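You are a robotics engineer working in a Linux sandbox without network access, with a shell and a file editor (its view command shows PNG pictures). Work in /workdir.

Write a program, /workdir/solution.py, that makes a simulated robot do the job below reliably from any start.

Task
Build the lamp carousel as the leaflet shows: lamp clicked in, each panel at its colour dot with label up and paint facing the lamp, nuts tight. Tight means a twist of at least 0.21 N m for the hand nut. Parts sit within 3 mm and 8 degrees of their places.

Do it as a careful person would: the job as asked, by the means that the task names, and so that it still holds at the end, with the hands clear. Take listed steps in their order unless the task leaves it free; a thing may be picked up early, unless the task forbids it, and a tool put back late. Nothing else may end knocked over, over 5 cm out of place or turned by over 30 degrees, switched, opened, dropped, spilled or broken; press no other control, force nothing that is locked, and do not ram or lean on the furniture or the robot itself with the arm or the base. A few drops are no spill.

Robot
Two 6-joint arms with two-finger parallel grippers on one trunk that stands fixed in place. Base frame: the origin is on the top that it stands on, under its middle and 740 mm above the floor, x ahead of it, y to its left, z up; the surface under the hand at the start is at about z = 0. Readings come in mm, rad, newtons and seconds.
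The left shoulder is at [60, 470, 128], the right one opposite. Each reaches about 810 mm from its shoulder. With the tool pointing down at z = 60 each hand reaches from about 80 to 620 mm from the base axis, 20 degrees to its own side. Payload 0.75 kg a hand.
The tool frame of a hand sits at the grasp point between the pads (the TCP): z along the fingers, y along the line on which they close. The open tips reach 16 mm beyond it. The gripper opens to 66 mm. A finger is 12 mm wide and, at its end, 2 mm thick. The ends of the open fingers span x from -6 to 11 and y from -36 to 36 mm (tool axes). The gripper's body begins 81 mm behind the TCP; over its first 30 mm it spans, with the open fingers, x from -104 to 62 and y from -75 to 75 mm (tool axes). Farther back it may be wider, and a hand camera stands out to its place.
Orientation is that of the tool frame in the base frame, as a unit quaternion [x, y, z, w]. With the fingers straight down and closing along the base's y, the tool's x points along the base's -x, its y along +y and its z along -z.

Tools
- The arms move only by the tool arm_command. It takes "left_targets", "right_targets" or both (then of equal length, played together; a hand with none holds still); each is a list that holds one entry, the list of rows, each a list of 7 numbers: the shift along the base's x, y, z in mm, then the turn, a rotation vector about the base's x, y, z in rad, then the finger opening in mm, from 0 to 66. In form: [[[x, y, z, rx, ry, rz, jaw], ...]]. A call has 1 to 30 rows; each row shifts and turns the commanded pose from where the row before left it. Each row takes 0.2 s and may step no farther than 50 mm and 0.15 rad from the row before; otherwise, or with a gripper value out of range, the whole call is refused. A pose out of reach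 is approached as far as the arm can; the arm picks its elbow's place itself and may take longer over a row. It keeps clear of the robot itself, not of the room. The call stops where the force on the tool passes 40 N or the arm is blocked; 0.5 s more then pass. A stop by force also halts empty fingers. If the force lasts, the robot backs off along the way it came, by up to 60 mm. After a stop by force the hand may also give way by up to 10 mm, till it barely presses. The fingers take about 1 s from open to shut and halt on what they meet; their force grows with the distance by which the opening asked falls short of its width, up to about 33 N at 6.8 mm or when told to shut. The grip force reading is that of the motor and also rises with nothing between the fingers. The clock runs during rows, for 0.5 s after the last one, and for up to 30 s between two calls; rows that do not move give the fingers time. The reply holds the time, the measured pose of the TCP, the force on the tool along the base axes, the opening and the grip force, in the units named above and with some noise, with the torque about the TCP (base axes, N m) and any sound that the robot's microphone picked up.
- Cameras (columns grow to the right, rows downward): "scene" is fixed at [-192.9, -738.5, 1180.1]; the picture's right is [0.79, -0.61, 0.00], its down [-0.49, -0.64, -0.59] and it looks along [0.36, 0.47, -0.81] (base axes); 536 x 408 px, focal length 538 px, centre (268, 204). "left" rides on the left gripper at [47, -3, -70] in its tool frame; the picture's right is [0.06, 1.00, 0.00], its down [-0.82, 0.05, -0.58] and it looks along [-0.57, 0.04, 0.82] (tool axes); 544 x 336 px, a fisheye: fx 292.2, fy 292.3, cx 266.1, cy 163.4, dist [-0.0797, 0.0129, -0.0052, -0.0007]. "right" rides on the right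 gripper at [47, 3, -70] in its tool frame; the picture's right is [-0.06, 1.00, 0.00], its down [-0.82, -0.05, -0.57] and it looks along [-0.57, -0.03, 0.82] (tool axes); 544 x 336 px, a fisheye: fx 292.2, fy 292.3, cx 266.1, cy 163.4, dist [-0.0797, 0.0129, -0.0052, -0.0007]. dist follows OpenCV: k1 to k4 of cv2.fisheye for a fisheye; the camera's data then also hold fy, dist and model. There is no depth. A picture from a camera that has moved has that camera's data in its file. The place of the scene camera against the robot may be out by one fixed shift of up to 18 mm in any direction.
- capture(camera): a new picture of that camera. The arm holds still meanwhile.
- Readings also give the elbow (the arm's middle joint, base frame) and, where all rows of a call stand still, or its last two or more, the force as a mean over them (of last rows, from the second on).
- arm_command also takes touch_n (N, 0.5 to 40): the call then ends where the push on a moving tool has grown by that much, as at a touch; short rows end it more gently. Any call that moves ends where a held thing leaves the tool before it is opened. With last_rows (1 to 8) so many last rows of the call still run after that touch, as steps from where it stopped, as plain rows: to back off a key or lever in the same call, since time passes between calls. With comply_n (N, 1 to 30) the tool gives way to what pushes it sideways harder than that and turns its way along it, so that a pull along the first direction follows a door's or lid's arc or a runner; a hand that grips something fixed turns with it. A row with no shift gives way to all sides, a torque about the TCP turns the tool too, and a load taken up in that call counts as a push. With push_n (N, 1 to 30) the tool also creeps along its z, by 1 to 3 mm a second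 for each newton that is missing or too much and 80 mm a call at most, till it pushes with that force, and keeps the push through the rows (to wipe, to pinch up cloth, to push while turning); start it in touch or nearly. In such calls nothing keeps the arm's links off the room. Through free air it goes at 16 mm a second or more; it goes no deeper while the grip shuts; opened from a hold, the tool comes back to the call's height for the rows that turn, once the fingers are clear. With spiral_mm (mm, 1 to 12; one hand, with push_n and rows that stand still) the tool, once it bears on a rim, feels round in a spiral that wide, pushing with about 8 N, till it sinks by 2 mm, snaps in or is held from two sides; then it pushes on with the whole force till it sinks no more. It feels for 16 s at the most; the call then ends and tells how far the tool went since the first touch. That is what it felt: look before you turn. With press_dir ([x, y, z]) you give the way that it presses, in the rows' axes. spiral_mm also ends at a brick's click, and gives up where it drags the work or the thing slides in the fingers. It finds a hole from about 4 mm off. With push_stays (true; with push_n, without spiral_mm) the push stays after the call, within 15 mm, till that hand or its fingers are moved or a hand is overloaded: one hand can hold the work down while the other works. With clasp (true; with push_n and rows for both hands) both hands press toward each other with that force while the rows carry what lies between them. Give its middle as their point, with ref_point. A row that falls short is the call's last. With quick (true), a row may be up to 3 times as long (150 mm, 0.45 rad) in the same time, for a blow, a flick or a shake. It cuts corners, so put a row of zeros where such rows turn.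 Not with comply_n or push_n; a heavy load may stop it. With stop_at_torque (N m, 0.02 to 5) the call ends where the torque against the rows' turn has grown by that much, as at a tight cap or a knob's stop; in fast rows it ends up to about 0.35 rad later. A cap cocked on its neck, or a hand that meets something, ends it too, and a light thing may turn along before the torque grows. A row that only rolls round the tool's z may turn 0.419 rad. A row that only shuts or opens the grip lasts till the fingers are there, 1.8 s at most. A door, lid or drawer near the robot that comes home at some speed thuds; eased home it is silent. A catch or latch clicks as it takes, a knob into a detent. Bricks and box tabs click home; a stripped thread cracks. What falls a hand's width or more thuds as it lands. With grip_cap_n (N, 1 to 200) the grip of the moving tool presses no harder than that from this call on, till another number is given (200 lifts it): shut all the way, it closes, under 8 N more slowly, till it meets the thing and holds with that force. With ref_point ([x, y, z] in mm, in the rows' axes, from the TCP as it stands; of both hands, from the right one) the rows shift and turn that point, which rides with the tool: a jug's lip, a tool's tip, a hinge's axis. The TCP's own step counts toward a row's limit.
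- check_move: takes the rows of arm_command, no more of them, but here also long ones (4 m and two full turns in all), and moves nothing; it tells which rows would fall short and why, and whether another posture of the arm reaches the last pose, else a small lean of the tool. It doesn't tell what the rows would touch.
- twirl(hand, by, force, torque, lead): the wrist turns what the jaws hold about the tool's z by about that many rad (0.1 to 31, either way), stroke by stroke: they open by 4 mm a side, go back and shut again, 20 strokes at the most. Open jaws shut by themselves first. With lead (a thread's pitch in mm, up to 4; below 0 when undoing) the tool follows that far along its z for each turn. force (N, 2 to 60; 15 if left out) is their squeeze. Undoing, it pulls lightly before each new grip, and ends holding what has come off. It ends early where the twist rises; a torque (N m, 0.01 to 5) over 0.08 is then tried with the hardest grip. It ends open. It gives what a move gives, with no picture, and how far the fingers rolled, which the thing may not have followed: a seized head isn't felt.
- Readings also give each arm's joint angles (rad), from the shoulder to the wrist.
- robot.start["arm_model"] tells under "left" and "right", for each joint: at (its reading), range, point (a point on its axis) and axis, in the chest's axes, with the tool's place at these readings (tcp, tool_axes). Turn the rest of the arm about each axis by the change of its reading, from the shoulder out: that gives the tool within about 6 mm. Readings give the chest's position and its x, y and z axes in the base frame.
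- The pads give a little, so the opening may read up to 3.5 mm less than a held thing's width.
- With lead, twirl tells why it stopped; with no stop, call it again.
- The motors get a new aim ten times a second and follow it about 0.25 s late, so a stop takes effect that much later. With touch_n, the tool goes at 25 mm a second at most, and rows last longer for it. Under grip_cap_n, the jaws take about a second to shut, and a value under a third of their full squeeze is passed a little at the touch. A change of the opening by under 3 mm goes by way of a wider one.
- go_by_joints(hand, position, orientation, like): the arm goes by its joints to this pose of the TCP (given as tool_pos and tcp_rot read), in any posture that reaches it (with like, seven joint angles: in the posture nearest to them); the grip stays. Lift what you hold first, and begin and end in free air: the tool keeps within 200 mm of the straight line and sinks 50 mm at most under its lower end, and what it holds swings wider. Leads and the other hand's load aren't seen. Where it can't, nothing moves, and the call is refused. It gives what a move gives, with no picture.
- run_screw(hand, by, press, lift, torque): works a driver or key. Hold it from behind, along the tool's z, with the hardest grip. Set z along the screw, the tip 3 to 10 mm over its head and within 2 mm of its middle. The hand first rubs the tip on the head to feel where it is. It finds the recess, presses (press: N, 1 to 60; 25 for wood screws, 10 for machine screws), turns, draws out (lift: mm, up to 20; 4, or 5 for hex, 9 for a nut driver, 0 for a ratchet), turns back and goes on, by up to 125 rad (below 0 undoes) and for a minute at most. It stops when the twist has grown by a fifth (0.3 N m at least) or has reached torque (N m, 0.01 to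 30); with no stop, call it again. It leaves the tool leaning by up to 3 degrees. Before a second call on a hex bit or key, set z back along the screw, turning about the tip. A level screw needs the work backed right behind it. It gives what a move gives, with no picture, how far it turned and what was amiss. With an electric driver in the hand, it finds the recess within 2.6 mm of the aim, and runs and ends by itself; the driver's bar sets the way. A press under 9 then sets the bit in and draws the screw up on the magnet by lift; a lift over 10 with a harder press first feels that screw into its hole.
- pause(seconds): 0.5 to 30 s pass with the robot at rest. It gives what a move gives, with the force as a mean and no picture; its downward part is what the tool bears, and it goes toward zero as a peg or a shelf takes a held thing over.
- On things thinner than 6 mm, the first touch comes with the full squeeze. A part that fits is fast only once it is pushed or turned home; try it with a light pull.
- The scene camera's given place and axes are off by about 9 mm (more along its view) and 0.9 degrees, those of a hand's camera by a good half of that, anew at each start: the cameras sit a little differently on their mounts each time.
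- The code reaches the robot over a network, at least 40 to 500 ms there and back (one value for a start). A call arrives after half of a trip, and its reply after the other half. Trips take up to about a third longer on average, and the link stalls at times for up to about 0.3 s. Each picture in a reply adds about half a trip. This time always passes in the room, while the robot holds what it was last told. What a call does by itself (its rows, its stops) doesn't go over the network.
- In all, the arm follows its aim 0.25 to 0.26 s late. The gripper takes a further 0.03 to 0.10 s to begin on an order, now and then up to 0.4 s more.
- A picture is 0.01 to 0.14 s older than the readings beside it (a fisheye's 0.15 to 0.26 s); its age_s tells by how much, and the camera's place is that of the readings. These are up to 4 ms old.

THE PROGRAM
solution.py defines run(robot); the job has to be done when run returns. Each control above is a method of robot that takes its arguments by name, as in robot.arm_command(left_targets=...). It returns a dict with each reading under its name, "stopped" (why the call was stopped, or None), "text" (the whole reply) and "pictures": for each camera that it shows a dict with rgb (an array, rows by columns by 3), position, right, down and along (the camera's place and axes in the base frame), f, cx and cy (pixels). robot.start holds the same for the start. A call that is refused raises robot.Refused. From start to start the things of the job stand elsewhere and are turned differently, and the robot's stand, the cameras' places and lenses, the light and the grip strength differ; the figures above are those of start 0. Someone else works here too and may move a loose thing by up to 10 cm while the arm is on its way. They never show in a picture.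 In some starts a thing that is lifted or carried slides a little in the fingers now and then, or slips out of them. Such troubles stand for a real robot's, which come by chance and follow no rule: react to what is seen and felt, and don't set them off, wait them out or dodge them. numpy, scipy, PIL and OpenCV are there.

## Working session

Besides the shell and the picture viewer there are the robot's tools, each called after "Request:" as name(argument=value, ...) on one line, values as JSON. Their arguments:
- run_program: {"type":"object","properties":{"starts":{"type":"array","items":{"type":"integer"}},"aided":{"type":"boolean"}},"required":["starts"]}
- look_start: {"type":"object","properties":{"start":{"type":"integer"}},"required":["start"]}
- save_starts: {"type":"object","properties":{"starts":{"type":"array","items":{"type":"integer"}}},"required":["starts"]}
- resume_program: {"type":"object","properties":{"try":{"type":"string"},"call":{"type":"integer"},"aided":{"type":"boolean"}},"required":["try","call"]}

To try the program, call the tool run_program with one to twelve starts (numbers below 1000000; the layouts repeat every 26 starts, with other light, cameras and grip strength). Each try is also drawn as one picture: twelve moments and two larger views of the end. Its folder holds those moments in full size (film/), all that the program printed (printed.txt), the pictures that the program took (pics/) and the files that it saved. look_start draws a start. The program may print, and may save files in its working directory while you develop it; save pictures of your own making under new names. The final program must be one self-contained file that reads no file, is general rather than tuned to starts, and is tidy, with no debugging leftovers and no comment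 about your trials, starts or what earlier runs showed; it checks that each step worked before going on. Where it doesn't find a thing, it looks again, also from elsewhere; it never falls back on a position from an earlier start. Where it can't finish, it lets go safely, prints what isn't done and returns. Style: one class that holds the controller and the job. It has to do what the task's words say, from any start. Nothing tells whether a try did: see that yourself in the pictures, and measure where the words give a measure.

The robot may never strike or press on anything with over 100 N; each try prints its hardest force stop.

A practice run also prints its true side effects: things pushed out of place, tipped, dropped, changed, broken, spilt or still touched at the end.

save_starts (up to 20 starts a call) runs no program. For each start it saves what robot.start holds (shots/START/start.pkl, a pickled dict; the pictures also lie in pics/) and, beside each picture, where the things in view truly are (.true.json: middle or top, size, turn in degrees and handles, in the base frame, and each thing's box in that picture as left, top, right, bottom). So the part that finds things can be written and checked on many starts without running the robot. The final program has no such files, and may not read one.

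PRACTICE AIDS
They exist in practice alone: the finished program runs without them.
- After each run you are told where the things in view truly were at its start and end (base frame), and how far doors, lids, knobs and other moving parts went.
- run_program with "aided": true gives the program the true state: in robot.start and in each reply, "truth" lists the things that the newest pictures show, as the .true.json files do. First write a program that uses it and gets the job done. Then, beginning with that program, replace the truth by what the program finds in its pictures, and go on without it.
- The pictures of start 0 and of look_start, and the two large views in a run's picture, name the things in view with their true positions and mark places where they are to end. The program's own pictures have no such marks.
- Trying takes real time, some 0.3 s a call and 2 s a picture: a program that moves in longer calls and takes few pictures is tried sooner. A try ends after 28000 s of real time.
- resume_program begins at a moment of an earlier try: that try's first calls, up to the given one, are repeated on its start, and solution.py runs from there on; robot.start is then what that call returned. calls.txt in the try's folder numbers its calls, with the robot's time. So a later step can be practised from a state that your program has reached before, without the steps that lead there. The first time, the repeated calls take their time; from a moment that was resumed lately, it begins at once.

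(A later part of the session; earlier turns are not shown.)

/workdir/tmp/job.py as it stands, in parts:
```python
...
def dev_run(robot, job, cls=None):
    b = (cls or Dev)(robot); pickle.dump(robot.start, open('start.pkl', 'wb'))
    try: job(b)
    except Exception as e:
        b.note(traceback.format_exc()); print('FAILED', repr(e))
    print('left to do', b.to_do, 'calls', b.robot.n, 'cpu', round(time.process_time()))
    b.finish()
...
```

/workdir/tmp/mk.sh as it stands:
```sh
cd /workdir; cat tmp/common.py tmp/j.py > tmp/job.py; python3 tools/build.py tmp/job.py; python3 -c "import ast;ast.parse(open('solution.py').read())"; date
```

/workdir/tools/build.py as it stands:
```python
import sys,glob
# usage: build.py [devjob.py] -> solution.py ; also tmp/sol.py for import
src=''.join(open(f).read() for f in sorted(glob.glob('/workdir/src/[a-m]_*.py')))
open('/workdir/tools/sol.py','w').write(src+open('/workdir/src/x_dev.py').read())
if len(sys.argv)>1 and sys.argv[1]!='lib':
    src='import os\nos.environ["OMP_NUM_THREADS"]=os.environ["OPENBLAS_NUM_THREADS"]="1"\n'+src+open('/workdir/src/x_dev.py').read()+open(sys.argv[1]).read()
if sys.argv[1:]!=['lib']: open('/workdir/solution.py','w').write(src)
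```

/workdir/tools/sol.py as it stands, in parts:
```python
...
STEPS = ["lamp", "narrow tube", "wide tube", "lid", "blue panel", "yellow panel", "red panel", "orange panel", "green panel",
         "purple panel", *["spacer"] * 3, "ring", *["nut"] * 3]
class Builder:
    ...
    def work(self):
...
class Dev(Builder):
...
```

```bash
cd /workdir; cp tmp/j.py tmp/j_drops.py; cat > tmp/j.py <<'E'

class Capped(Dev):
    cap = 440
    def regroup(s, thing):
        if s.robot.n > s.cap: raise LookupError('out of calls')
        Dev.regroup(s, thing)

def nuts(b):
    b.to_do = STEPS[10:]; b.work()

def run(robot):
    dev_run(robot, nuts, Capped)
E
bash tmp/mk.sh; grep -hE "DROP|LANDED|MISHAP|no plan|Error" runs/022_start{78,79,81,85,89,95,103}/dev.txt | sed "s/^\[\([0-9]*\) [^]]*\] /\1 /; s/'name': '[a-z ]*', //g; s/'size': \[[^]]*\], //g; s/[{}']//g" | awk '/DROP/{d=$0;next} {print d" | "$0; d=""}' | sed 's/LANDED [a-z ]*\[centre://; s/\.0//g; s/foot_top_z://g' | cut -c1-190
```

```text
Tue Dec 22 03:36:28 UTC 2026
45 DROP blue panel 12 rows 6 from [ 71. 153.  66.] | 53  [41, 96, 6], yaw: -40, tilt: 94,  [0, 12]]
71 DROP lamp 5 rows 4 from [ 248. -196.   62.] | 78  [258, -194, 69], yaw: -87, tilt: 0,  [6, 132]]
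98 DROP yellow panel 10 rows 2 from [-32. 272.  59.] | 107  [-85, 213, 2], yaw: -55, tilt: 90,  [0, 3]]
 | 113 no plan nut
127 DROP narrow tube 17 rows 4 from [ 181. -348.   71.] | 134  [191, -349, 57], yaw: 91, tilt: 0,  [0, 114]]
153 DROP red panel 14 rows 6 from [ 74. 263. 111.] | 160  [46, 260, 62], yaw: -58, tilt: 41,  [8, 115]]
177 DROP wide tube 16 rows 2 from [321. -77.  30.] | 185  [330, -76, 57], yaw: -69, tilt: 0,  [0, 114]]
205 DROP lid 18 rows 2 from [ 170. -246.   26.] | 212  [154, -261, 9], yaw: 176, tilt: 0,  [0, 17]]
 | 217 no plan nut
231 DROP spacer 7 rows 3 from [ 273. -291.   95.] | 238  [266, -245, 67], yaw: -81, tilt: 0,  [6, 128], centre: [308, -222, 11], yaw: -56, tilt: 94,  [-2, 24], centre: [283, -348, 67], yaw: 
 | 243 no plan ring
38 DROP blue panel 13 rows 3 from [134. 243.  93.] | 47  [164, 223, 57], yaw: -129, tilt: 37,  [8, 105]]
64 DROP lamp 5 rows 11 from [305. -39.  47.] | 72  [304, -38, 79], yaw: -78, tilt: 0,  [16, 142]]
93 DROP yellow panel 15 rows 6 from [215. 346. 174.] | 101  [244, 322, 57], yaw: -129, tilt: 37,  [8, 105]]
 | 107 no plan nut
120 DROP narrow tube 17 rows 3 from [ 271. -196.   68.] | 128  [318, -153, 15], yaw: -49, tilt: 90,  [-3, 34]]
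145 DROP spacer 6 rows 6 from [ 350. -127.  109.] | 153  [286, -86, 32], yaw: -117, tilt: 99,  [14, 50], centre: [352, -304, 67], yaw: -88, tilt: 0,  [6, 128], centre: [354, -356, 67], yaw: 
170 DROP wide tube 16 rows 11 from [ 325. -122.  156.] | 178  [403, -170, 25], yaw: -109, tilt: 92,  [-10, 60]]
197 DROP lid 18 rows 4 from [ 442. -396.   87.] | 204  [386, -362, 13], yaw: -93, tilt: 168,  [0, 27]]
 | 209 no plan nut
221 DROP spacer 7 rows 4 from [ 369. -229.   86.] | 228  [283, -73, 31], yaw: 19, tilt: 98,  [13, 49], centre: [366, -230, 67], yaw: -60, tilt: 0,  [6, 128], centre: [353, -356, 67], yaw: -8
 | 233 no plan ring
36 DROP blue panel 13 rows 3 from [164. 184.  48.] | 44  [98, 112, 2], yaw: -32, tilt: 90,  [0, 3]]
63 DROP lamp 5 rows 3 from [ 365. -132.   42.] | 71  [365, -135, 63], yaw: -84, tilt: 0,  [0, 126]]
91 DROP yellow panel 15 rows 4 from [162. 344.  96.] | 99  [161, 342, 68], yaw: -100, tilt: 4,  [8, 128]]
 | 104 no plan nut
118 DROP red panel 11 rows 4 from [225. 270.  88.] | 126  [226, 267, 68], yaw: -100, tilt: 3,  [8, 128]]
143 DROP spacer 6 rows 4 from [ 370. -159.   82.] | 150  [372, -162, 67], yaw: -53, tilt: 0,  [6, 128], centre: [386, -288, 67], yaw: -91, tilt: 0,  [6, 128], centre: [385, -340, 67], yaw: -
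169 DROP wide tube 16 rows 8 from [ 320. -108.  106.] | 177  [348, -189, 27], yaw: 54, tilt: 86,  [-4, 58]]
193 DROP lid 18 rows 6 from [ 248. -406.   57.] | 200  [246, -409, 9], yaw: -50, tilt: 0,  [0, 17]]
 | 204 no plan nut
216 DROP spacer 7 rows 2 from [ 386. -256.   61.] | 225  [434, -195, 11], yaw: -133, tilt: 94,  [-3, 25], centre: [387, -260, 67], yaw: -62, tilt: 0,  [6, 128], centre: [386, -343, 67], yaw:
 | 231 no plan ring
38 DROP blue panel 13 rows 4 from [138. 163.  51.] | 46  [84, 97, 2], yaw: -21, tilt: 90,  [0, 3]]
65 DROP lamp 5 rows 4 from [ 316. -114.   48.] | 74  [385, -127, 7], yaw: 98, tilt: 90,  [-2, 17]]
95 DROP yellow panel 15 rows 8 from [131. 345. 145.] | 102  [187, 402, 25], yaw: -67, tilt: 90,  [0, 50]]
 | 107 no plan nut
120 DROP narrow tube 17 rows 11 from [ 222. -139.  181.] | 128  [233, -204, 15], yaw: 7, tilt: 90,  [-3, 33]]
145 DROP red panel 11 rows 6 from [198. 254. 114.] | 152  [261, 241, 24], yaw: -104, tilt: 92,  [20, 27]]
170 DROP spacer 6 rows 2 from [ 355. -205.   61.] | 178  [358, -200, 67], yaw: -78, tilt: 0,  [6, 128], centre: [368, -282, 67], yaw: -89, tilt: 0,  [6, 128], centre: [369, -334, 67], yaw: -
195 DROP wide tube 16 rows 11 from [293. -53.  97.] | 202  [286, -179, 23], yaw: 173, tilt: 90,  [-3, 50]]
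221 DROP orange panel 10 rows 5 from [182. 170.  42.] | 229  [109, 160, 7], yaw: -95, tilt: 91,  [3, 12]]
247 DROP lid 18 rows 6 from [ 454. -345.   82.] | 253  [468, -337, 9], yaw: 149, tilt: 0,  [0, 17]]
272 DROP green panel 14 rows 8 from [182. 221.  86.] | 279  [61, 122, 7], yaw: 115, tilt: 93,  [1, 13]]
 | 284 no plan nut
297 DROP spacer 7 rows 4 from [ 351. -208.   79.] | 305  [308, -150, 7], yaw: 175, tilt: 90,  [-3, 16], centre: [310, -259, 10], yaw: -36, tilt: 93,  [-2, 22], centre: [368, -334, 67], yaw: 
 | 310 no plan ring
36 DROP blue panel 13 rows 8 from [172. 184.  68.] | 44  [103, 176, 6], yaw: -113, tilt: 90,  [0, 11]]
62 DROP lamp 5 rows 5 from [ 271. -134.   61.] | 69  [235, -69, 22], yaw: 25, tilt: 88,  [11, 32]]
90 DROP yellow panel 15 rows 2 from [157. 349.  57.] | 98  [80, 303, 6], yaw: 79, tilt: 94,  [0, 11]]
 | 103 no plan nut
117 DROP narrow tube 17 rows 8 from [ 354. -297.  132.] | 125  [334, -225, 15], yaw: -164, tilt: 90,  [-6, 37]]
147 DROP red panel 11 rows 3 from [204. 273.  70.] | 154  [267, 259, 17], yaw: -98, tilt: 105,  [0, 33]]
171 DROP spacer 6 rows 5 from [281. -90. 103.] | 178  [278, -85, 61], yaw: -37, tilt: 0,  [0, 122], centre: [298, -241, 67], yaw: -75, tilt: 0,  [6, 128], centre: [312, -291, 67], yaw: -75, 
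194 DROP wide tube 16 rows 3 from [  82. -187.   43.] | 202  [64, -268, 24], yaw: -10, tilt: 90,  [-6, 53]]
222 DROP orange panel 10 rows 3 from [225. 210.  61.] | 229  [218, 211, 68], yaw: -96, tilt: 4,  [8, 128]]
246 DROP lid 18 rows 8 from [ 287. -385.  159.] | 252  [284, -382, 9], yaw: 53, tilt: 0,  [0, 17]]
269 DROP green panel 14 rows 2 from [175. 300.  51.] | 277  [201, 298, 57], yaw: -88, tilt: 37,  [8, 106]]
 | 281 no plan nut
296 DROP spacer 7 rows 3 from [ 306. -190.   77.] | 303  [278, -85, 61], yaw: -37, tilt: 0,  [0, 122], centre: [302, -183, 67], yaw: -92, tilt: 0,  [6, 128], centre: [312, -291, 67], yaw: -7
 | 308 no plan ring
38 DROP blue panel 12 rows 2 from [218. 156.  52.] | 46  [236, 111, 52], yaw: -67, tilt: 84,  [20, 83]]
63 DROP lamp 5 rows 2 from [ 383. -154.   39.] | 70  [410, -89, 7], yaw: -24, tilt: 90,  [-1, 16]]
90 DROP yellow panel 10 rows 4 from [168. 273.  66.] | 98  [183, 234, 69], yaw: -63, tilt: 48,  [10, 128]]
 | 102 no plan nut
115 DROP narrow tube 17 rows 5 from [222. -23.  81.] | 123  [147, -19, 23], yaw: 92, tilt: 99,  [-4, 50]]
144 DROP red panel 14 rows 4 from [266. 240. 109.] | 152  [236, 231, 73], yaw: -68, tilt: 34,  [20, 126]]
170 DROP spacer 6 rows 8 from [354. -71. 127.] | 178  [353, -71, 93], yaw: -53, tilt: 0,  [32, 154], centre: [383, -288, 67], yaw: -93, tilt: 0,  [6, 128], centre: [380, -340, 67], yaw: -93,
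195 DROP wide tube 16 rows 6 from [104. -94.  82.] | 202  [89, -173, 24], yaw: -10, tilt: 90,  [-10, 57]]
219 DROP lid 18 rows 11 from [170.  -3. 190.] | 225  [134, 24, 9], yaw: -62, tilt: 180,  [0, 17]]
 | 230 no plan nut
243 DROP spacer 7 rows 4 from [ 394. -207.   86.] | 250  [356, -155, 7], yaw: -35, tilt: 90,  [-3, 16], centre: [394, -207, 67], yaw: -65, tilt: 0,  [6, 128], centre: [380, -340, 67], yaw: -
 | 255 no plan ring
36 DROP blue panel 12 rows 5 from [186. 174.  54.] | 43  [194, 98, 11], yaw: 166, tilt: 90,  [0, 21]]
61 DROP lamp 5 rows 3 from [ 256. -139.   56.] | 68  [261, -135, 69], yaw: -78, tilt: 0,  [6, 132]]
85 DROP yellow panel 10 rows 2 from [134. 336.  59.] | 93  [140, 338, 68], yaw: -74, tilt: 0,  [8, 128]]
 | 99 no plan nut
111 DROP narrow tube 17 rows 5 from [143.  48.  97.] | 118  [31, 75, 15], yaw: 67, tilt: 90,  [-3, 33]]
136 DROP red panel 14 rows 3 from [223. 298.  74.] | 144  [224, 336, 70], yaw: -69, tilt: 44,  [9, 130]]
161 DROP wide tube 16 rows 5 from [ 204. -123.   84.] | 168  [242, -62, 44], yaw: -180, tilt: 67,  [-9, 96]]
187 DROP orange panel 15 rows 8 from [278. 201. 129.] | 195  [230, 185, 15], yaw: -85, tilt: 77,  [0, 31]]
217 DROP lid 18 rows 4 from [ 385. -128.   97.] | 224  [390, -127, 9], yaw: -127, tilt: 0,  [0, 17]]
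 | 229 no plan nut
241 DROP spacer 7 rows 4 from [ 269. -239.  119.] | 250  [268, -187, 67], yaw: -84, tilt: 0,  [6, 128], centre: [274, -238, 67], yaw: -75, tilt: 0,  [6, 128], centre: [279, -290, 67], yaw: -
 | 254 no plan ring
```

Request:
run_program(starts=[84,87,92,98,102,80,83,88,93,94], aided=true)

```text
start 84: the program ran to its end; ended at 1003 s after 450 calls; force stops 0; side effects: none; picture: runs/023_start84/film.png
truly, at the start (base frame, mm): carousel base middle [237.0, 39.0, 77.0], turned -2.0 degrees; red exposure panel middle [168.0, 277.0, 68.0], turned -80.0 degrees; yellow exposure panel middle [83.0, 326.0, 68.0], turned -80.0 degrees; blue exposure panel middle [104.0, 203.0, 68.0], turned -80.0 degrees; orange exposure panel middle [179.0, 216.0, 68.0], turned -80.0 degrees; green exposure panel middle [97.0, 265.0, 68.0], turned -80.0 degrees; purple exposure panel middle [157.0, 339.0, 68.0], turned -80.0 degrees; narrow filter tube middle [395.0, -88.0, 57.0], turned 103.0 degrees; wide filter tube middle [225.0, -281.0, 57.0], turned 172.0 degrees; filter lid middle [397.0, -224.0, 9.0], turned 74.0 degrees; spacer tube middle [301.0, -185.0, 67.0], turned -88.0 degrees; spacer tube middle [303.0, -237.0, 67.0], turned -88.0 degrees; spacer tube middle [304.0, -289.0, 67.0], turned -88.0 degrees; top ring middle [415.0, 366.0, 17.0], turned -94.0 degrees; xenon lamp middle [299.0, -134.0, 69.0], turned -88.0 degrees; hand nut middle [159.0, -114.0, 8.0], turned 127.0 degrees
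truly, at the end (base frame, mm): carousel base middle [235.0, 40.0, 77.0], turned -3.0 degrees; red exposure panel middle [168.0, 277.0, 68.0], turned -80.0 degrees; yellow exposure panel middle [83.0, 326.0, 68.0], turned -80.0 degrees; blue exposure panel middle [104.0, 203.0, 68.0], turned -80.0 degrees; orange exposure panel middle [179.0, 216.0, 68.0], turned -80.0 degrees; green exposure panel middle [97.0, 265.0, 68.0], turned -80.0 degrees; purple exposure panel middle [157.0, 339.0, 68.0], turned -80.0 degrees; narrow filter tube middle [395.0, -88.0, 57.0], turned 103.0 degrees; wide filter tube middle [225.0, -281.0, 57.0], turned 172.0 degrees; filter lid middle [397.0, -224.0, 9.0], turned 74.0 degrees; spacer tube middle [184.0, -37.0, 77.0], turned -64.0 degrees; spacer tube middle [328.0, 35.0, 77.0], turned -100.0 degrees; spacer tube middle [193.0, 123.0, 77.0], turned -71.0 degrees; top ring middle [234.0, 40.0, 141.0], turned -123.0 degrees; xenon lamp middle [298.0, -134.0, 69.0], turned -89.0 degrees; hand nut middle [184.0, -38.0, 152.0], turned -46.0 degrees
Trying again: no grip brings the nut to its place.
Trying again: no grip brings the nut to its place.
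Trying again: no grip brings the nut to its place.
Trying again: no grip brings the nut to its place.
Trying again: no grip brings the nut to its place.
Stopped: out of calls. Not done: nut.
left to do ['nut'] calls 450 cpu 105

start 87: the program ran to its end; ended at 1178 s after 515 calls; force stops 0; side effects: none; picture: runs/023_start87/film.png
truly, at the start (base frame, mm): carousel base middle [254.0, -12.0, 77.0], turned -88.0 degrees; red exposure panel middle [189.0, 237.0, 68.0], turned -106.0 degrees; blue exposure panel middle [99.0, 198.0, 68.0], turned -106.0 degrees; orange exposure panel middle [172.0, 178.0, 68.0], turned -106.0 degrees; green exposure panel middle [120.0, 257.0, 68.0], turned -106.0 degrees; purple exposure panel middle [206.0, 297.0, 68.0], turned -106.0 degrees; narrow filter tube middle [409.0, 115.0, 57.0], turned 67.0 degrees; wide filter tube middle [375.0, -427.0, 57.0], turned -77.0 degrees; filter lid middle [86.0, -262.0, 9.0], turned 36.0 degrees; spacer tube middle [398.0, -241.0, 67.0], turned -64.0 degrees; spacer tube middle [420.0, -288.0, 67.0], turned -64.0 degrees; spacer tube middle [443.0, -335.0, 67.0], turned -64.0 degrees; top ring middle [448.0, 298.0, 17.0], turned -90.0 degrees; xenon lamp middle [375.0, -194.0, 69.0], turned -64.0 degrees; hand nut middle [233.0, -197.0, 8.0], turned -114.0 degrees; hand nut middle [263.0, -342.0, 8.0], turned 2.0 degrees
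truly, at the end (base frame, mm): carousel base middle [252.0, -24.0, 77.0], turned -85.0 degrees; red exposure panel middle [189.0, 237.0, 68.0], turned -106.0 degrees; yellow exposure panel middle [133.0, 318.0, 68.0], turned -106.0 degrees; blue exposure panel middle [99.0, 198.0, 68.0], turned -106.0 degrees; orange exposure panel middle [172.0, 178.0, 68.0], turned -106.0 degrees; green exposure panel middle [120.0, 257.0, 68.0], turned -106.0 degrees; purple exposure panel middle [206.0, 297.0, 68.0], turned -106.0 degrees; narrow filter tube middle [409.0, 115.0, 57.0], turned 67.0 degrees; wide filter tube middle [375.0, -427.0, 57.0], turned -77.0 degrees; filter lid middle [86.0, -262.0, 9.0], turned 36.0 degrees; spacer tube middle [259.0, -116.0, 77.0], turned -50.0 degrees; spacer tube middle [167.0, 17.0, 77.0], turned -12.0 degrees; top ring middle [252.0, -23.0, 141.0], turned -85.0 degrees; xenon lamp middle [374.0, -195.0, 69.0], turned -65.0 degrees; hand nut middle [259.0, -116.0, 152.0], turned -25.0 degrees; hand nut middle [328.0, 29.0, 152.0], turned 54.0 degrees
The carousel is built.
left to do [] calls 515 cpu 90

start 92: the program ran to its end; ended at 1049 s after 467 calls; force stops 0; side effects: none; picture: runs/023_start92/film.png
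truly, at the start (base frame, mm): carousel base middle [287.0, -61.0, 77.0], turned -86.0 degrees; red exposure panel middle [213.0, 221.0, 68.0], turned -60.0 degrees; yellow exposure panel middle [116.0, 237.0, 68.0], turned -60.0 degrees; blue exposure panel middle [177.0, 130.0, 68.0], turned -60.0 degrees; orange exposure panel middle [244.0, 167.0, 68.0], turned -60.0 degrees; green exposure panel middle [150.0, 186.0, 68.0], turned -60.0 degrees; purple exposure panel middle [182.0, 275.0, 68.0], turned -60.0 degrees; narrow filter tube middle [259.0, -503.0, 57.0], turned -62.0 degrees; wide filter tube middle [471.0, -444.0, 57.0], turned -123.0 degrees; filter lid middle [179.0, -298.0, 9.0], turned -10.0 degrees; spacer tube middle [387.0, -271.0, 67.0], turned -86.0 degrees; spacer tube middle [391.0, -323.0, 67.0], turned -86.0 degrees; spacer tube middle [395.0, -375.0, 67.0], turned -86.0 degrees; top ring middle [439.0, 222.0, 17.0], turned -80.0 degrees; xenon lamp middle [384.0, -219.0, 69.0], turned -86.0 degrees; hand nut middle [102.0, -166.0, 8.0], turned -23.0 degrees
truly, at the end (base frame, mm): carousel base middle [292.0, -79.0, 77.0], turned -96.0 degrees; red exposure panel middle [213.0, 221.0, 68.0], turned -60.0 degrees; yellow exposure panel middle [116.0, 237.0, 68.0], turned -60.0 degrees; blue exposure panel middle [177.0, 130.0, 68.0], turned -60.0 degrees; orange exposure panel middle [244.0, 167.0, 68.0], turned -60.0 degrees; green exposure panel middle [150.0, 186.0, 68.0], turned -60.0 degrees; purple exposure panel middle [182.0, 275.0, 68.0], turned -60.0 degrees; narrow filter tube middle [259.0, -503.0, 57.0], turned -62.0 degrees; wide filter tube middle [471.0, -444.0, 57.0], turned -123.0 degrees; filter lid middle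 [179.0, -298.0, 9.0], turned -10.0 degrees; spacer tube middle [378.0, -41.0, 77.0], turned -60.0 degrees; spacer tube middle [217.0, -24.0, 77.0], turned -43.0 degrees; spacer tube middle [283.0, -172.0, 77.0], turned -71.0 degrees; top ring middle [293.0, -80.0, 141.0], turned 144.0 degrees; xenon lamp middle [382.0, -220.0, 69.0], turned -86.0 degrees; hand nut middle [377.0, -41.0, 152.0], turned -68.0 degrees
The carousel is built.
left to do [] calls 467 cpu 75

start 98: the program ran to its end; ended at 909 s after 440 calls; force stops 0; side effects: none; picture: runs/023_start98/film.png
truly, at the start (base frame, mm): carousel base middle [322.0, -19.0, 77.0], turned -86.0 degrees; red exposure panel middle [287.0, 283.0, 68.0], turned -80.0 degrees; yellow exposure panel middle [202.0, 331.0, 68.0], turned -80.0 degrees; blue exposure panel middle [223.0, 209.0, 68.0], turned -80.0 degrees; orange exposure panel middle [298.0, 222.0, 68.0], turned -80.0 degrees; green exposure panel middle [216.0, 271.0, 68.0], turned -80.0 degrees; purple exposure panel middle [277.0, 344.0, 68.0], turned -80.0 degrees; narrow filter tube middle [-6.0, -270.0, 57.0], turned -57.0 degrees; wide filter tube middle [267.0, -292.0, 57.0], turned -151.0 degrees; filter lid middle [133.0, -74.0, 9.0], turned 30.0 degrees; spacer tube middle [398.0, -260.0, 67.0], turned -101.0 degrees; spacer tube middle [388.0, -311.0, 67.0], turned -101.0 degrees; spacer tube middle [378.0, -362.0, 67.0], turned -101.0 degrees; top ring middle [494.0, 295.0, 17.0], turned -109.0 degrees; xenon lamp middle [408.0, -209.0, 69.0], turned -101.0 degrees; hand nut middle [207.0, -188.0, 8.0], turned 109.0 degrees
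truly, at the end (base frame, mm): carousel base middle [323.0, -23.0, 77.0], turned -89.0 degrees; red exposure panel middle [287.0, 283.0, 68.0], turned -80.0 degrees; yellow exposure panel middle [202.0, 331.0, 68.0], turned -80.0 degrees; blue exposure panel middle [223.0, 209.0, 68.0], turned -80.0 degrees; orange exposure panel middle [298.0, 222.0, 68.0], turned -80.0 degrees; green exposure panel middle [216.0, 271.0, 68.0], turned -80.0 degrees; purple exposure panel middle [277.0, 344.0, 68.0], turned -80.0 degrees; narrow filter tube middle [-6.0, -270.0, 57.0], turned -57.0 degrees; wide filter tube middle [267.0, -292.0, 57.0], turned -151.0 degrees; filter lid middle [133.0, -74.0, 9.0], turned 30.0 degrees; spacer tube middle [403.0, 25.0, 77.0], turned -58.0 degrees; spacer tube middle [326.0, -116.0, 77.0], turned -99.0 degrees; spacer tube middle [241.0, 22.0, 77.0], turned -53.0 degrees; top ring middle [323.0, -23.0, 141.0], turned 151.0 degrees; xenon lamp middle [407.0, -210.0, 69.0], turned -102.0 degrees; hand nut middle [325.0, -116.0, 152.0], turned 16.0 degrees
The carousel is built.
left to do [] calls 440 cpu 81

start 102: the program ran to its end; ended at 908 s after 446 calls; force stops 0; side effects: none; picture: runs/023_start102/film.png
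truly, at the start (base frame, mm): carousel base middle [285.0, -100.0, 77.0], turned -90.0 degrees; red exposure panel middle [276.0, 156.0, 68.0], turned -100.0 degrees; yellow exposure panel middle [212.0, 230.0, 68.0], turned -100.0 degrees; blue exposure panel middle [191.0, 108.0, 68.0], turned -100.0 degrees; orange exposure panel middle [266.0, 95.0, 68.0], turned -100.0 degrees; green exposure panel middle [205.0, 168.0, 68.0], turned -100.0 degrees; purple exposure panel middle [287.0, 217.0, 68.0], turned -100.0 degrees; narrow filter tube middle [231.0, -534.0, 57.0], turned 9.0 degrees; wide filter tube middle [445.0, -229.0, 57.0], turned -79.0 degrees; filter lid middle [444.0, -339.0, 9.0], turned -18.0 degrees; spacer tube middle [332.0, -340.0, 67.0], turned -87.0 degrees; spacer tube middle [335.0, -392.0, 67.0], turned -87.0 degrees; spacer tube middle [338.0, -443.0, 67.0], turned -87.0 degrees; top ring middle [470.0, 220.0, 17.0], turned -108.0 degrees; xenon lamp middle [330.0, -288.0, 69.0], turned -87.0 degrees; hand nut middle [116.0, -246.0, 8.0], turned -129.0 degrees
truly, at the end (base frame, mm): carousel base middle [289.0, -114.0, 77.0], turned -99.0 degrees; red exposure panel middle [276.0, 156.0, 68.0], turned -100.0 degrees; yellow exposure panel middle [212.0, 230.0, 68.0], turned -100.0 degrees; blue exposure panel middle [191.0, 108.0, 68.0], turned -100.0 degrees; orange exposure panel middle [266.0, 95.0, 68.0], turned -100.0 degrees; green exposure panel middle [205.0, 168.0, 68.0], turned -100.0 degrees; purple exposure panel middle [287.0, 217.0, 68.0], turned -100.0 degrees; narrow filter tube middle [231.0, -534.0, 57.0], turned 9.0 degrees; wide filter tube middle [445.0, -229.0, 57.0], turned -79.0 degrees; filter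 lid middle [444.0, -339.0, 9.0], turned -18.0 degrees; spacer tube middle [276.0, -205.0, 77.0], turned -76.0 degrees; spacer tube middle [217.0, -55.0, 77.0], turned -42.0 degrees; spacer tube middle [376.0, -80.0, 77.0], turned -38.0 degrees; top ring middle [289.0, -113.0, 141.0], turned -98.0 degrees; xenon lamp middle [328.0, -289.0, 69.0], turned -88.0 degrees; hand nut middle [376.0, -80.0, 152.0], turned 176.0 degrees
The carousel is built.
left to do [] calls 446 cpu 72

start 80: the program ran to its end; ended at 1133 s after 499 calls; force stops 0; side effects: none; picture: runs/023_start80/film.png
truly, at the start (base frame, mm): carousel base middle [249.0, -23.0, 77.0], turned -90.0 degrees; red exposure panel middle [201.0, 270.0, 68.0], turned -88.0 degrees; yellow exposure panel middle [123.0, 330.0, 68.0], turned -88.0 degrees; blue exposure panel middle [127.0, 206.0, 68.0], turned -88.0 degrees; orange exposure panel middle [203.0, 208.0, 68.0], turned -88.0 degrees; green exposure panel middle [129.0, 268.0, 68.0], turned -88.0 degrees; purple exposure panel middle [199.0, 332.0, 68.0], turned -88.0 degrees; narrow filter tube middle [336.0, -173.0, 57.0], turned 106.0 degrees; wide filter tube middle [406.0, -88.0, 57.0], turned -145.0 degrees; filter lid middle [279.0, -283.0, 9.0], turned 179.0 degrees; spacer tube middle [425.0, -252.0, 67.0], turned -80.0 degrees; spacer tube middle [434.0, -303.0, 67.0], turned -80.0 degrees; spacer tube middle [443.0, -354.0, 67.0], turned -80.0 degrees; top ring middle [417.0, 346.0, 17.0], turned -102.0 degrees; xenon lamp middle [416.0, -200.0, 69.0], turned -80.0 degrees; hand nut middle [163.0, -186.0, 8.0], turned -154.0 degrees
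truly, at the end (base frame, mm): carousel base middle [248.0, -20.0, 77.0], turned -88.0 degrees; red exposure panel middle [201.0, 270.0, 68.0], turned -88.0 degrees; yellow exposure panel middle [123.0, 330.0, 68.0], turned -88.0 degrees; blue exposure panel middle [127.0, 206.0, 68.0], turned -88.0 degrees; orange exposure panel middle [203.0, 208.0, 68.0], turned -88.0 degrees; green exposure panel middle [129.0, 268.0, 68.0], turned -88.0 degrees; purple exposure panel middle [199.0, 332.0, 68.0], turned -88.0 degrees; narrow filter tube middle [336.0, -173.0, 57.0], turned 106.0 degrees; wide filter tube middle [406.0, -88.0, 57.0], turned -145.0 degrees; filter lid middle [279.0, -283.0, 9.0], turned 179.0 degrees; spacer tube middle [327.0, 30.0, 77.0], turned -52.0 degrees; spacer tube middle [165.0, 23.0, 77.0], turned -33.0 degrees; spacer tube middle [252.0, -113.0, 77.0], turned -27.0 degrees; top ring middle [248.0, -20.0, 141.0], turned 152.0 degrees; xenon lamp middle [415.0, -201.0, 69.0], turned -81.0 degrees; hand nut middle [165.0, 23.0, 152.0], turned -162.0 degrees
Trying again: the right arm stopped: stopped in row 17 (right hand): the held thing left the tool; the commanded pose is now the measured one.
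The carousel is built.
left to do [] calls 499 cpu 93

start 83: the program ran to its end; ended at 442 s after 210 calls; force stops 0; side effects: none; picture: runs/023_start83/film.png
truly, at the start (base frame, mm): carousel base middle [267.0, -5.0, 77.0], turned -90.0 degrees; red exposure panel middle [216.0, 214.0, 68.0], turned -111.0 degrees; yellow exposure panel middle [167.0, 299.0, 68.0], turned -111.0 degrees; blue exposure panel middle [123.0, 184.0, 68.0], turned -111.0 degrees; orange exposure panel middle [194.0, 156.0, 68.0], turned -111.0 degrees; green exposure panel middle [149.0, 240.0, 68.0], turned -111.0 degrees; purple exposure panel middle [238.0, 272.0, 68.0], turned -111.0 degrees; narrow filter tube middle [281.0, -237.0, 57.0], turned -72.0 degrees; wide filter tube middle [38.0, -105.0, 57.0], turned 124.0 degrees; filter lid middle [441.0, -241.0, 9.0], turned 1.0 degrees; spacer tube middle [361.0, -256.0, 67.0], turned -90.0 degrees; spacer tube middle [361.0, -308.0, 67.0], turned -90.0 degrees; spacer tube middle [361.0, -360.0, 67.0], turned -90.0 degrees; top ring middle [436.0, 313.0, 17.0], turned -85.0 degrees; xenon lamp middle [360.0, -204.0, 69.0], turned -90.0 degrees; hand nut middle [120.0, -131.0, 8.0], turned 179.0 degrees
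truly, at the end (base frame, mm): carousel base middle [267.0, -5.0, 77.0], turned -90.0 degrees; red exposure panel middle [216.0, 214.0, 68.0], turned -111.0 degrees; yellow exposure panel middle [167.0, 299.0, 68.0], turned -111.0 degrees; blue exposure panel middle [123.0, 184.0, 68.0], turned -111.0 degrees; orange exposure panel middle [194.0, 156.0, 68.0], turned -111.0 degrees; green exposure panel middle [149.0, 240.0, 68.0], turned -111.0 degrees; purple exposure panel middle [238.0, 272.0, 68.0], turned -111.0 degrees; narrow filter tube middle [281.0, -237.0, 57.0], turned -72.0 degrees; wide filter tube middle [38.0, -105.0, 57.0], turned 124.0 degrees; filter lid middle [441.0, -241.0, 9.0], turned 1.0 degrees; spacer tube middle [186.0, 43.0, 77.0], turned -36.0 degrees; spacer tube middle [230.0, -163.0, 15.0], turned -41.0 degrees; spacer tube middle [348.0, 42.0, 77.0], turned -50.0 degrees; top ring middle [436.0, 313.0, 17.0], turned -85.0 degrees; xenon lamp middle [358.0, -206.0, 69.0], turned -91.0 degrees; hand nut middle [120.0, -131.0, 8.0], turned 179.0 degrees
Trying again: the spacer hasn't stayed in place.
Stopped: lost sight of the spacer. Not done: spacer, ring, nut, nut, nut.
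left to do ['spacer', 'ring', 'nut', 'nut', 'nut'] calls 210 cpu 59

start 88: the program ran to its end; ended at 1136 s after 508 calls; force stops 0; side effects: none; picture: runs/023_start88/film.png
truly, at the start (base frame, mm): carousel base middle [285.0, 0.0, 77.0], turned -90.0 degrees; red exposure panel middle [210.0, 282.0, 68.0], turned -68.0 degrees; yellow exposure panel middle [116.0, 311.0, 68.0], turned -68.0 degrees; blue exposure panel middle [163.0, 196.0, 68.0], turned -68.0 degrees; orange exposure panel middle [233.0, 224.0, 68.0], turned -68.0 degrees; green exposure panel middle [143.0, 255.0, 68.0], turned -68.0 degrees; purple exposure panel middle [186.0, 339.0, 68.0], turned -68.0 degrees; narrow filter tube middle [458.0, -107.0, 57.0], turned -32.0 degrees; wide filter tube middle [278.0, -231.0, 57.0], turned 157.0 degrees; filter lid middle [297.0, -370.0, 9.0], turned -53.0 degrees; spacer tube middle [423.0, -257.0, 67.0], turned -111.0 degrees; spacer tube middle [404.0, -306.0, 67.0], turned -111.0 degrees; spacer tube middle [386.0, -354.0, 67.0], turned -111.0 degrees; top ring middle [435.0, 284.0, 17.0], turned -89.0 degrees; xenon lamp middle [441.0, -208.0, 69.0], turned -111.0 degrees; hand nut middle [257.0, -156.0, 8.0], turned -57.0 degrees
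truly, at the end (base frame, mm): carousel base middle [284.0, 0.0, 77.0], turned -90.0 degrees; red exposure panel middle [210.0, 282.0, 68.0], turned -68.0 degrees; yellow exposure panel middle [116.0, 311.0, 68.0], turned -68.0 degrees; blue exposure panel middle [163.0, 196.0, 68.0], turned -68.0 degrees; orange exposure panel middle [233.0, 224.0, 68.0], turned -68.0 degrees; green exposure panel middle [143.0, 255.0, 68.0], turned -68.0 degrees; purple exposure panel middle [186.0, 339.0, 68.0], turned -68.0 degrees; narrow filter tube middle [458.0, -107.0, 57.0], turned -32.0 degrees; wide filter tube middle [278.0, -231.0, 57.0], turned 157.0 degrees; filter lid middle [297.0, -370.0, 9.0], turned -53.0 degrees; spacer tube middle [284.0, -92.0, 77.0], turned -75.0 degrees; spacer tube middle [204.0, 48.0, 77.0], turned -59.0 degrees; spacer tube middle [365.0, 47.0, 77.0], turned -95.0 degrees; top ring middle [284.0, 1.0, 141.0], turned -90.0 degrees; xenon lamp middle [439.0, -210.0, 69.0], turned -112.0 degrees; hand nut middle [284.0, -93.0, 152.0], turned -2.0 degrees
The carousel is built.
left to do [] calls 508 cpu 100

start 93: the program ran to its end; ended at 1256 s after 515 calls; force stops 0; side effects: none; picture: runs/023_start93/film.png
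truly, at the start (base frame, mm): carousel base middle [346.0, -65.0, 77.0], turned 172.0 degrees; red exposure panel middle [295.0, 198.0, 68.0], turned -96.0 degrees; yellow exposure panel middle [226.0, 267.0, 68.0], turned -96.0 degrees; blue exposure panel middle [213.0, 144.0, 68.0], turned -96.0 degrees; orange exposure panel middle [289.0, 136.0, 68.0], turned -96.0 degrees; green exposure panel middle [223.0, 205.0, 68.0], turned -96.0 degrees; purple exposure panel middle [301.0, 260.0, 68.0], turned -96.0 degrees; narrow filter tube middle [221.0, -449.0, 57.0], turned -77.0 degrees; wide filter tube middle [248.0, -379.0, 57.0], turned 96.0 degrees; filter lid middle [444.0, -342.0, 9.0], turned 32.0 degrees; spacer tube middle [335.0, -332.0, 67.0], turned -76.0 degrees; spacer tube middle [347.0, -382.0, 67.0], turned -76.0 degrees; spacer tube middle [360.0, -433.0, 67.0], turned -76.0 degrees; top ring middle [496.0, 228.0, 17.0], turned -95.0 degrees; xenon lamp middle [323.0, -281.0, 69.0], turned -76.0 degrees; hand nut middle [258.0, -234.0, 8.0], turned 83.0 degrees
truly, at the end (base frame, mm): carousel base middle [345.0, -67.0, 77.0], turned 172.0 degrees; red exposure panel middle [295.0, 198.0, 68.0], turned -96.0 degrees; yellow exposure panel middle [226.0, 267.0, 68.0], turned -96.0 degrees; blue exposure panel middle [213.0, 144.0, 68.0], turned -96.0 degrees; orange exposure panel middle [289.0, 136.0, 68.0], turned -96.0 degrees; green exposure panel middle [223.0, 205.0, 68.0], turned -96.0 degrees; purple exposure panel middle [301.0, 260.0, 68.0], turned -96.0 degrees; narrow filter tube middle [221.0, -449.0, 57.0], turned -77.0 degrees; wide filter tube middle [248.0, -379.0, 57.0], turned 96.0 degrees; filter lid middle [444.0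, -342.0, 9.0], turned 32.0 degrees; spacer tube middle [381.0, -153.0, 77.0], turned -63.0 degrees; spacer tube middle [402.0, 7.0, 77.0], turned -59.0 degrees; spacer tube middle [253.0, -54.0, 77.0], turned -24.0 degrees; top ring middle [345.0, -67.0, 141.0], turned 172.0 degrees; xenon lamp middle [322.0, -281.0, 69.0], turned -77.0 degrees; hand nut middle [402.0, 6.0, 152.0], turned 180.0 degrees
Trying again: the nut isn't where it was.
The carousel is built.
left to do [] calls 515 cpu 89

start 94: the program ran to its end; ended at 1303 s after 581 calls; force stops 0; side effects: none; picture: runs/023_start94/film.png
truly, at the start (base frame, mm): carousel base middle [322.0, -15.0, 77.0], turned -83.0 degrees; red exposure panel middle [271.0, 290.0, 68.0], turned -91.0 degrees; yellow exposure panel middle [197.0, 354.0, 68.0], turned -91.0 degrees; blue exposure panel middle [194.0, 230.0, 68.0], turned -91.0 degrees; orange exposure panel middle [270.0, 228.0, 68.0], turned -91.0 degrees; green exposure panel middle [200.0, 292.0, 68.0], turned -91.0 degrees; purple exposure panel middle [273.0, 352.0, 68.0], turned -91.0 degrees; narrow filter tube middle [161.0, -5.0, 57.0], turned -157.0 degrees; wide filter tube middle [61.0, -286.0, 57.0], turned -83.0 degrees; filter lid middle [390.0, -418.0, 9.0], turned 85.0 degrees; spacer tube middle [370.0, -229.0, 67.0], turned -90.0 degrees; spacer tube middle [370.0, -281.0, 67.0], turned -90.0 degrees; spacer tube middle [370.0, -333.0, 67.0], turned -90.0 degrees; top ring middle [469.0, 299.0, 17.0], turned -110.0 degrees; xenon lamp middle [370.0, -177.0, 69.0], turned -90.0 degrees; hand nut middle [157.0, -129.0, 8.0], turned 173.0 degrees
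truly, at the end (base frame, mm): carousel base middle [322.0, -26.0, 77.0], turned -84.0 degrees; red exposure panel middle [271.0, 290.0, 68.0], turned -91.0 degrees; yellow exposure panel middle [197.0, 354.0, 68.0], turned -91.0 degrees; blue exposure panel middle [194.0, 230.0, 68.0], turned -91.0 degrees; orange exposure panel middle [270.0, 228.0, 68.0], turned -91.0 degrees; green exposure panel middle [200.0, 292.0, 68.0], turned -91.0 degrees; purple exposure panel middle [273.0, 352.0, 68.0], turned -91.0 degrees; narrow filter tube middle [161.0, -5.0, 57.0], turned -157.0 degrees; wide filter tube middle [61.0, -286.0, 57.0], turned -83.0 degrees; filter lid middle [390.0, -418.0, 9.0], turned 85.0 degrees; spacer tube middle [238.0, 13.0, 77.0], turned -48.0 degrees; spacer tube middle [398.0, 29.0, 77.0], turned -37.0 degrees; spacer tube middle [332.0, -118.0, 77.0], turned -57.0 degrees; top ring middle [322.0, -25.0, 141.0], turned 155.0 degrees; xenon lamp middle [370.0, -178.0, 69.0], turned -90.0 degrees; hand nut middle [398.0, 28.0, 152.0], turned 174.0 degrees
Trying again: the left arm stopped: stopped in row 2 (left hand): the held thing left the tool; the commanded pose is now the measured one.
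Trying again: the left arm stopped: stopped in row 2 (left hand): the held thing left the tool; the commanded pose is now the measured one.
The carousel is built.
left to do [] calls 581 cpu 117
```

```bash
cd /workdir; for s in 84 87 92 98 102 80 83 88 93 94; do echo "-- $s"; grep -E "===|TWISTS|PULL|MISHAP|EVENT" runs/023_start$s/dev.txt | sed 's/^\[\([0-9]*\) [^]]*\] /\1 /; s/merit //; s/lean //; s/ final//; s/PULL \([-0-9.]*\).*/P\1/; s/TWISTS \[\(.*\)\] friction/T \1 f/; s/ 0\./ ./g; s/-0\./-./g; s/  */ /g; s/=== //; s/stopped in row//; s/; the commanded.*//' | cut -c1-110 | paste -sd'|' | cut -c1-1150; done
```

```text
-- 84
24 spacer right .393 40|55 spacer right .531 32|92 spacer right .738 8|123 ring left .877 0|151 nut right .154 0 relay|171 nut left .474 0|200 P0.2|269 T . -. .04 .1 .32 .34 .32 .53 f .078 grip 30.5|272 nut right .396 0|298 P0.1|374 T . .01 .06 .22 .31 . .45 f .081 grip 30.9|377 nut left .0 0|377 MISHAP no grip brings the nut to its place|396 nut left .0 0|396 MISHAP no grip brings the nut to its place|414 nut left .0 0|414 MISHAP no grip brings the nut to its place|432 nut left .0 0|432 MISHAP no grip brings the nut to its place|450 nut left .0 0|450 MISHAP no grip brings the nut to its place
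-- 87
24 spacer right .532 32|59 spacer right .649 16|91 spacer right .752 0|121 ring left .856 0|157 nut right .176 0 relay|174 nut left .298 4|198 P0.1|275 T . -. .03 .06 .31 .14 .3 .34 f .052 grip 23.0|278 nut right .302 4|305 P4.8|322 P0.3|406 T . .01 .01 .03 . -.02 .15 .23 .07 .33 .2 .26 .14 f .056 grip 22.9|409 nut right .435 0|436 P0.2|511 T . .1 .15 .26 .3 .31 .52 f .062 grip 22.6
-- 92
24 spacer right .572 24|60 spacer right .738 8|91 spacer right .755 0|126 ring left .84 0|158 nut right .073 8|183 P0.4|261 T . .02 -. .04 .05 .13 .23 .37 f .077 grip 32.8|264 nut right .475 0|288 P0.2|363 T . .07 .21 .31 .44 f .074 grip 33.0|366 nut right .471 0|393 P-.1|463 T . .16 .41 f .08 grip 33.3
-- 98
22 spacer right .396 40|51 spacer right .632 24|84 spacer right .737 8|112 ring left .846 0|145 nut left .05 8|171 P0.1|241 T . .03 .07 .25 .38 f .098 grip 33.3|244 nut right .261 4|268 P-.1|340 T . .16 .4 f .085 grip 32.6|343 nut right .476 0|363 P0.1|436 T . .12 .3 .48 f .085 grip 33.2
-- 102
24 spacer right .674 16|57 spacer right .738 8|89 spacer right .755 0|117 ring left .707 16|146 nut right .299 4|169 P0.1|247 T . -. -.02 .02 .02 .06 .09 .2 .33 .4 f .074 grip 30.7|250 nut right .482 0|273 P0.3|342 T . .05 .22 .35 f .076 grip 31.2|345 nut right .471 0|367 P0.0|442 T . .1 .31 .09 .33 .46 f .075 grip 30.5
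-- 80
24 spacer right .531 32|58 spacer right .697 16|88 spacer right .755 0|117 ring left .866 0|148 nut right .159 0 relay|165 nut left .268 4|194 P-.1|262 T . .04 .13 .33 .38 f .067 grip 32.8|265 nut right .397 0|278 EVENT (278, 'thud', ' 17 (right hand): the held thing left the tool|278 MISHAP the right arm stopped:  17 (right hand): the held thing left the tool|302 nut right .409 0|326 P0.1|397 T . .03 .16 .29 .46 f .089 grip 33.3|400 nut right .436 0|423 P0.1|495 T . .09 .24 .46 f .088 grip 33.3
-- 83
22 spacer right .474 32|53 spacer right .633 24|88 spacer right .738 8|150 EVENT (150, 'thud', None)|158 MISHAP the spacer hasn't stayed in place
-- 88
24 spacer right .402 32|57 spacer right .633 24|92 spacer right .738 8|124 ring left .863 0|153 nut right .163 0 relay|170 nut left .271 4|194 P0.2|265 T . -.01 .05 .19 .41 f .073 grip 33.7|268 nut right .176 0 relay|285 nut left .481 0|307 P0.2|373 T . .04 .22 .43 f .072 grip 33.5|376 nut right .031 32 relay|394 nut left .176 0 relay|412 nut right .509 0|437 P0.0|504 T . .13 .29 .13 .27 .39 f .074 grip 32.8
-- 93
22 spacer right .477 32|54 spacer right .738 8|85 spacer right .738 8|114 ring left .706 16|151 nut right .006 0 relay|169 nut left .01 12|200 P0.2|279 T . .03 .04 .1 .33 .28 .16 .27 .08 .35 f .082 grip 25.0|282 nut right .494 0|306 P0.0|382 T . .08 .26 .24 .08 .36 f .081 grip 25.5|385 nut right .488 0|387 MISHAP the nut isn't where it was|406 nut right .488 0|431 P0.1|511 T . .02 .11 .3 .23 .11 .26 .07 .27 .09 .27 .17 f .08 grip 25.1
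-- 94
22 spacer right .397 40|56 spacer right .633 24|88 spacer right .737 8|121 ring left .848 0|151 nut left .046 8|179 P0.1|257 EVENT (257, None, ' 2 (left hand): the held thing left the tool|257 MISHAP the left arm stopped:  2 (left hand): the held thing left the tool|298 EVENT (298, None, ' 2 (left hand): the held thing left the tool|298 MISHAP the left arm stopped:  2 (left hand): the held thing left the tool|341 T . .27 .12 .19 .17 .27 .19 .25 f .085 grip 20.8|344 nut right .24 4|371 P0.0|449 T . .16 .33 .19 .13 .25 .21 f .095 grip 21.5|452 nut right .083 16 relay|469 nut right .238 4|498 P0.1|577 T . . .08 .23 .17 .13 .26 .12 .34 f .085 grip 21.4
```

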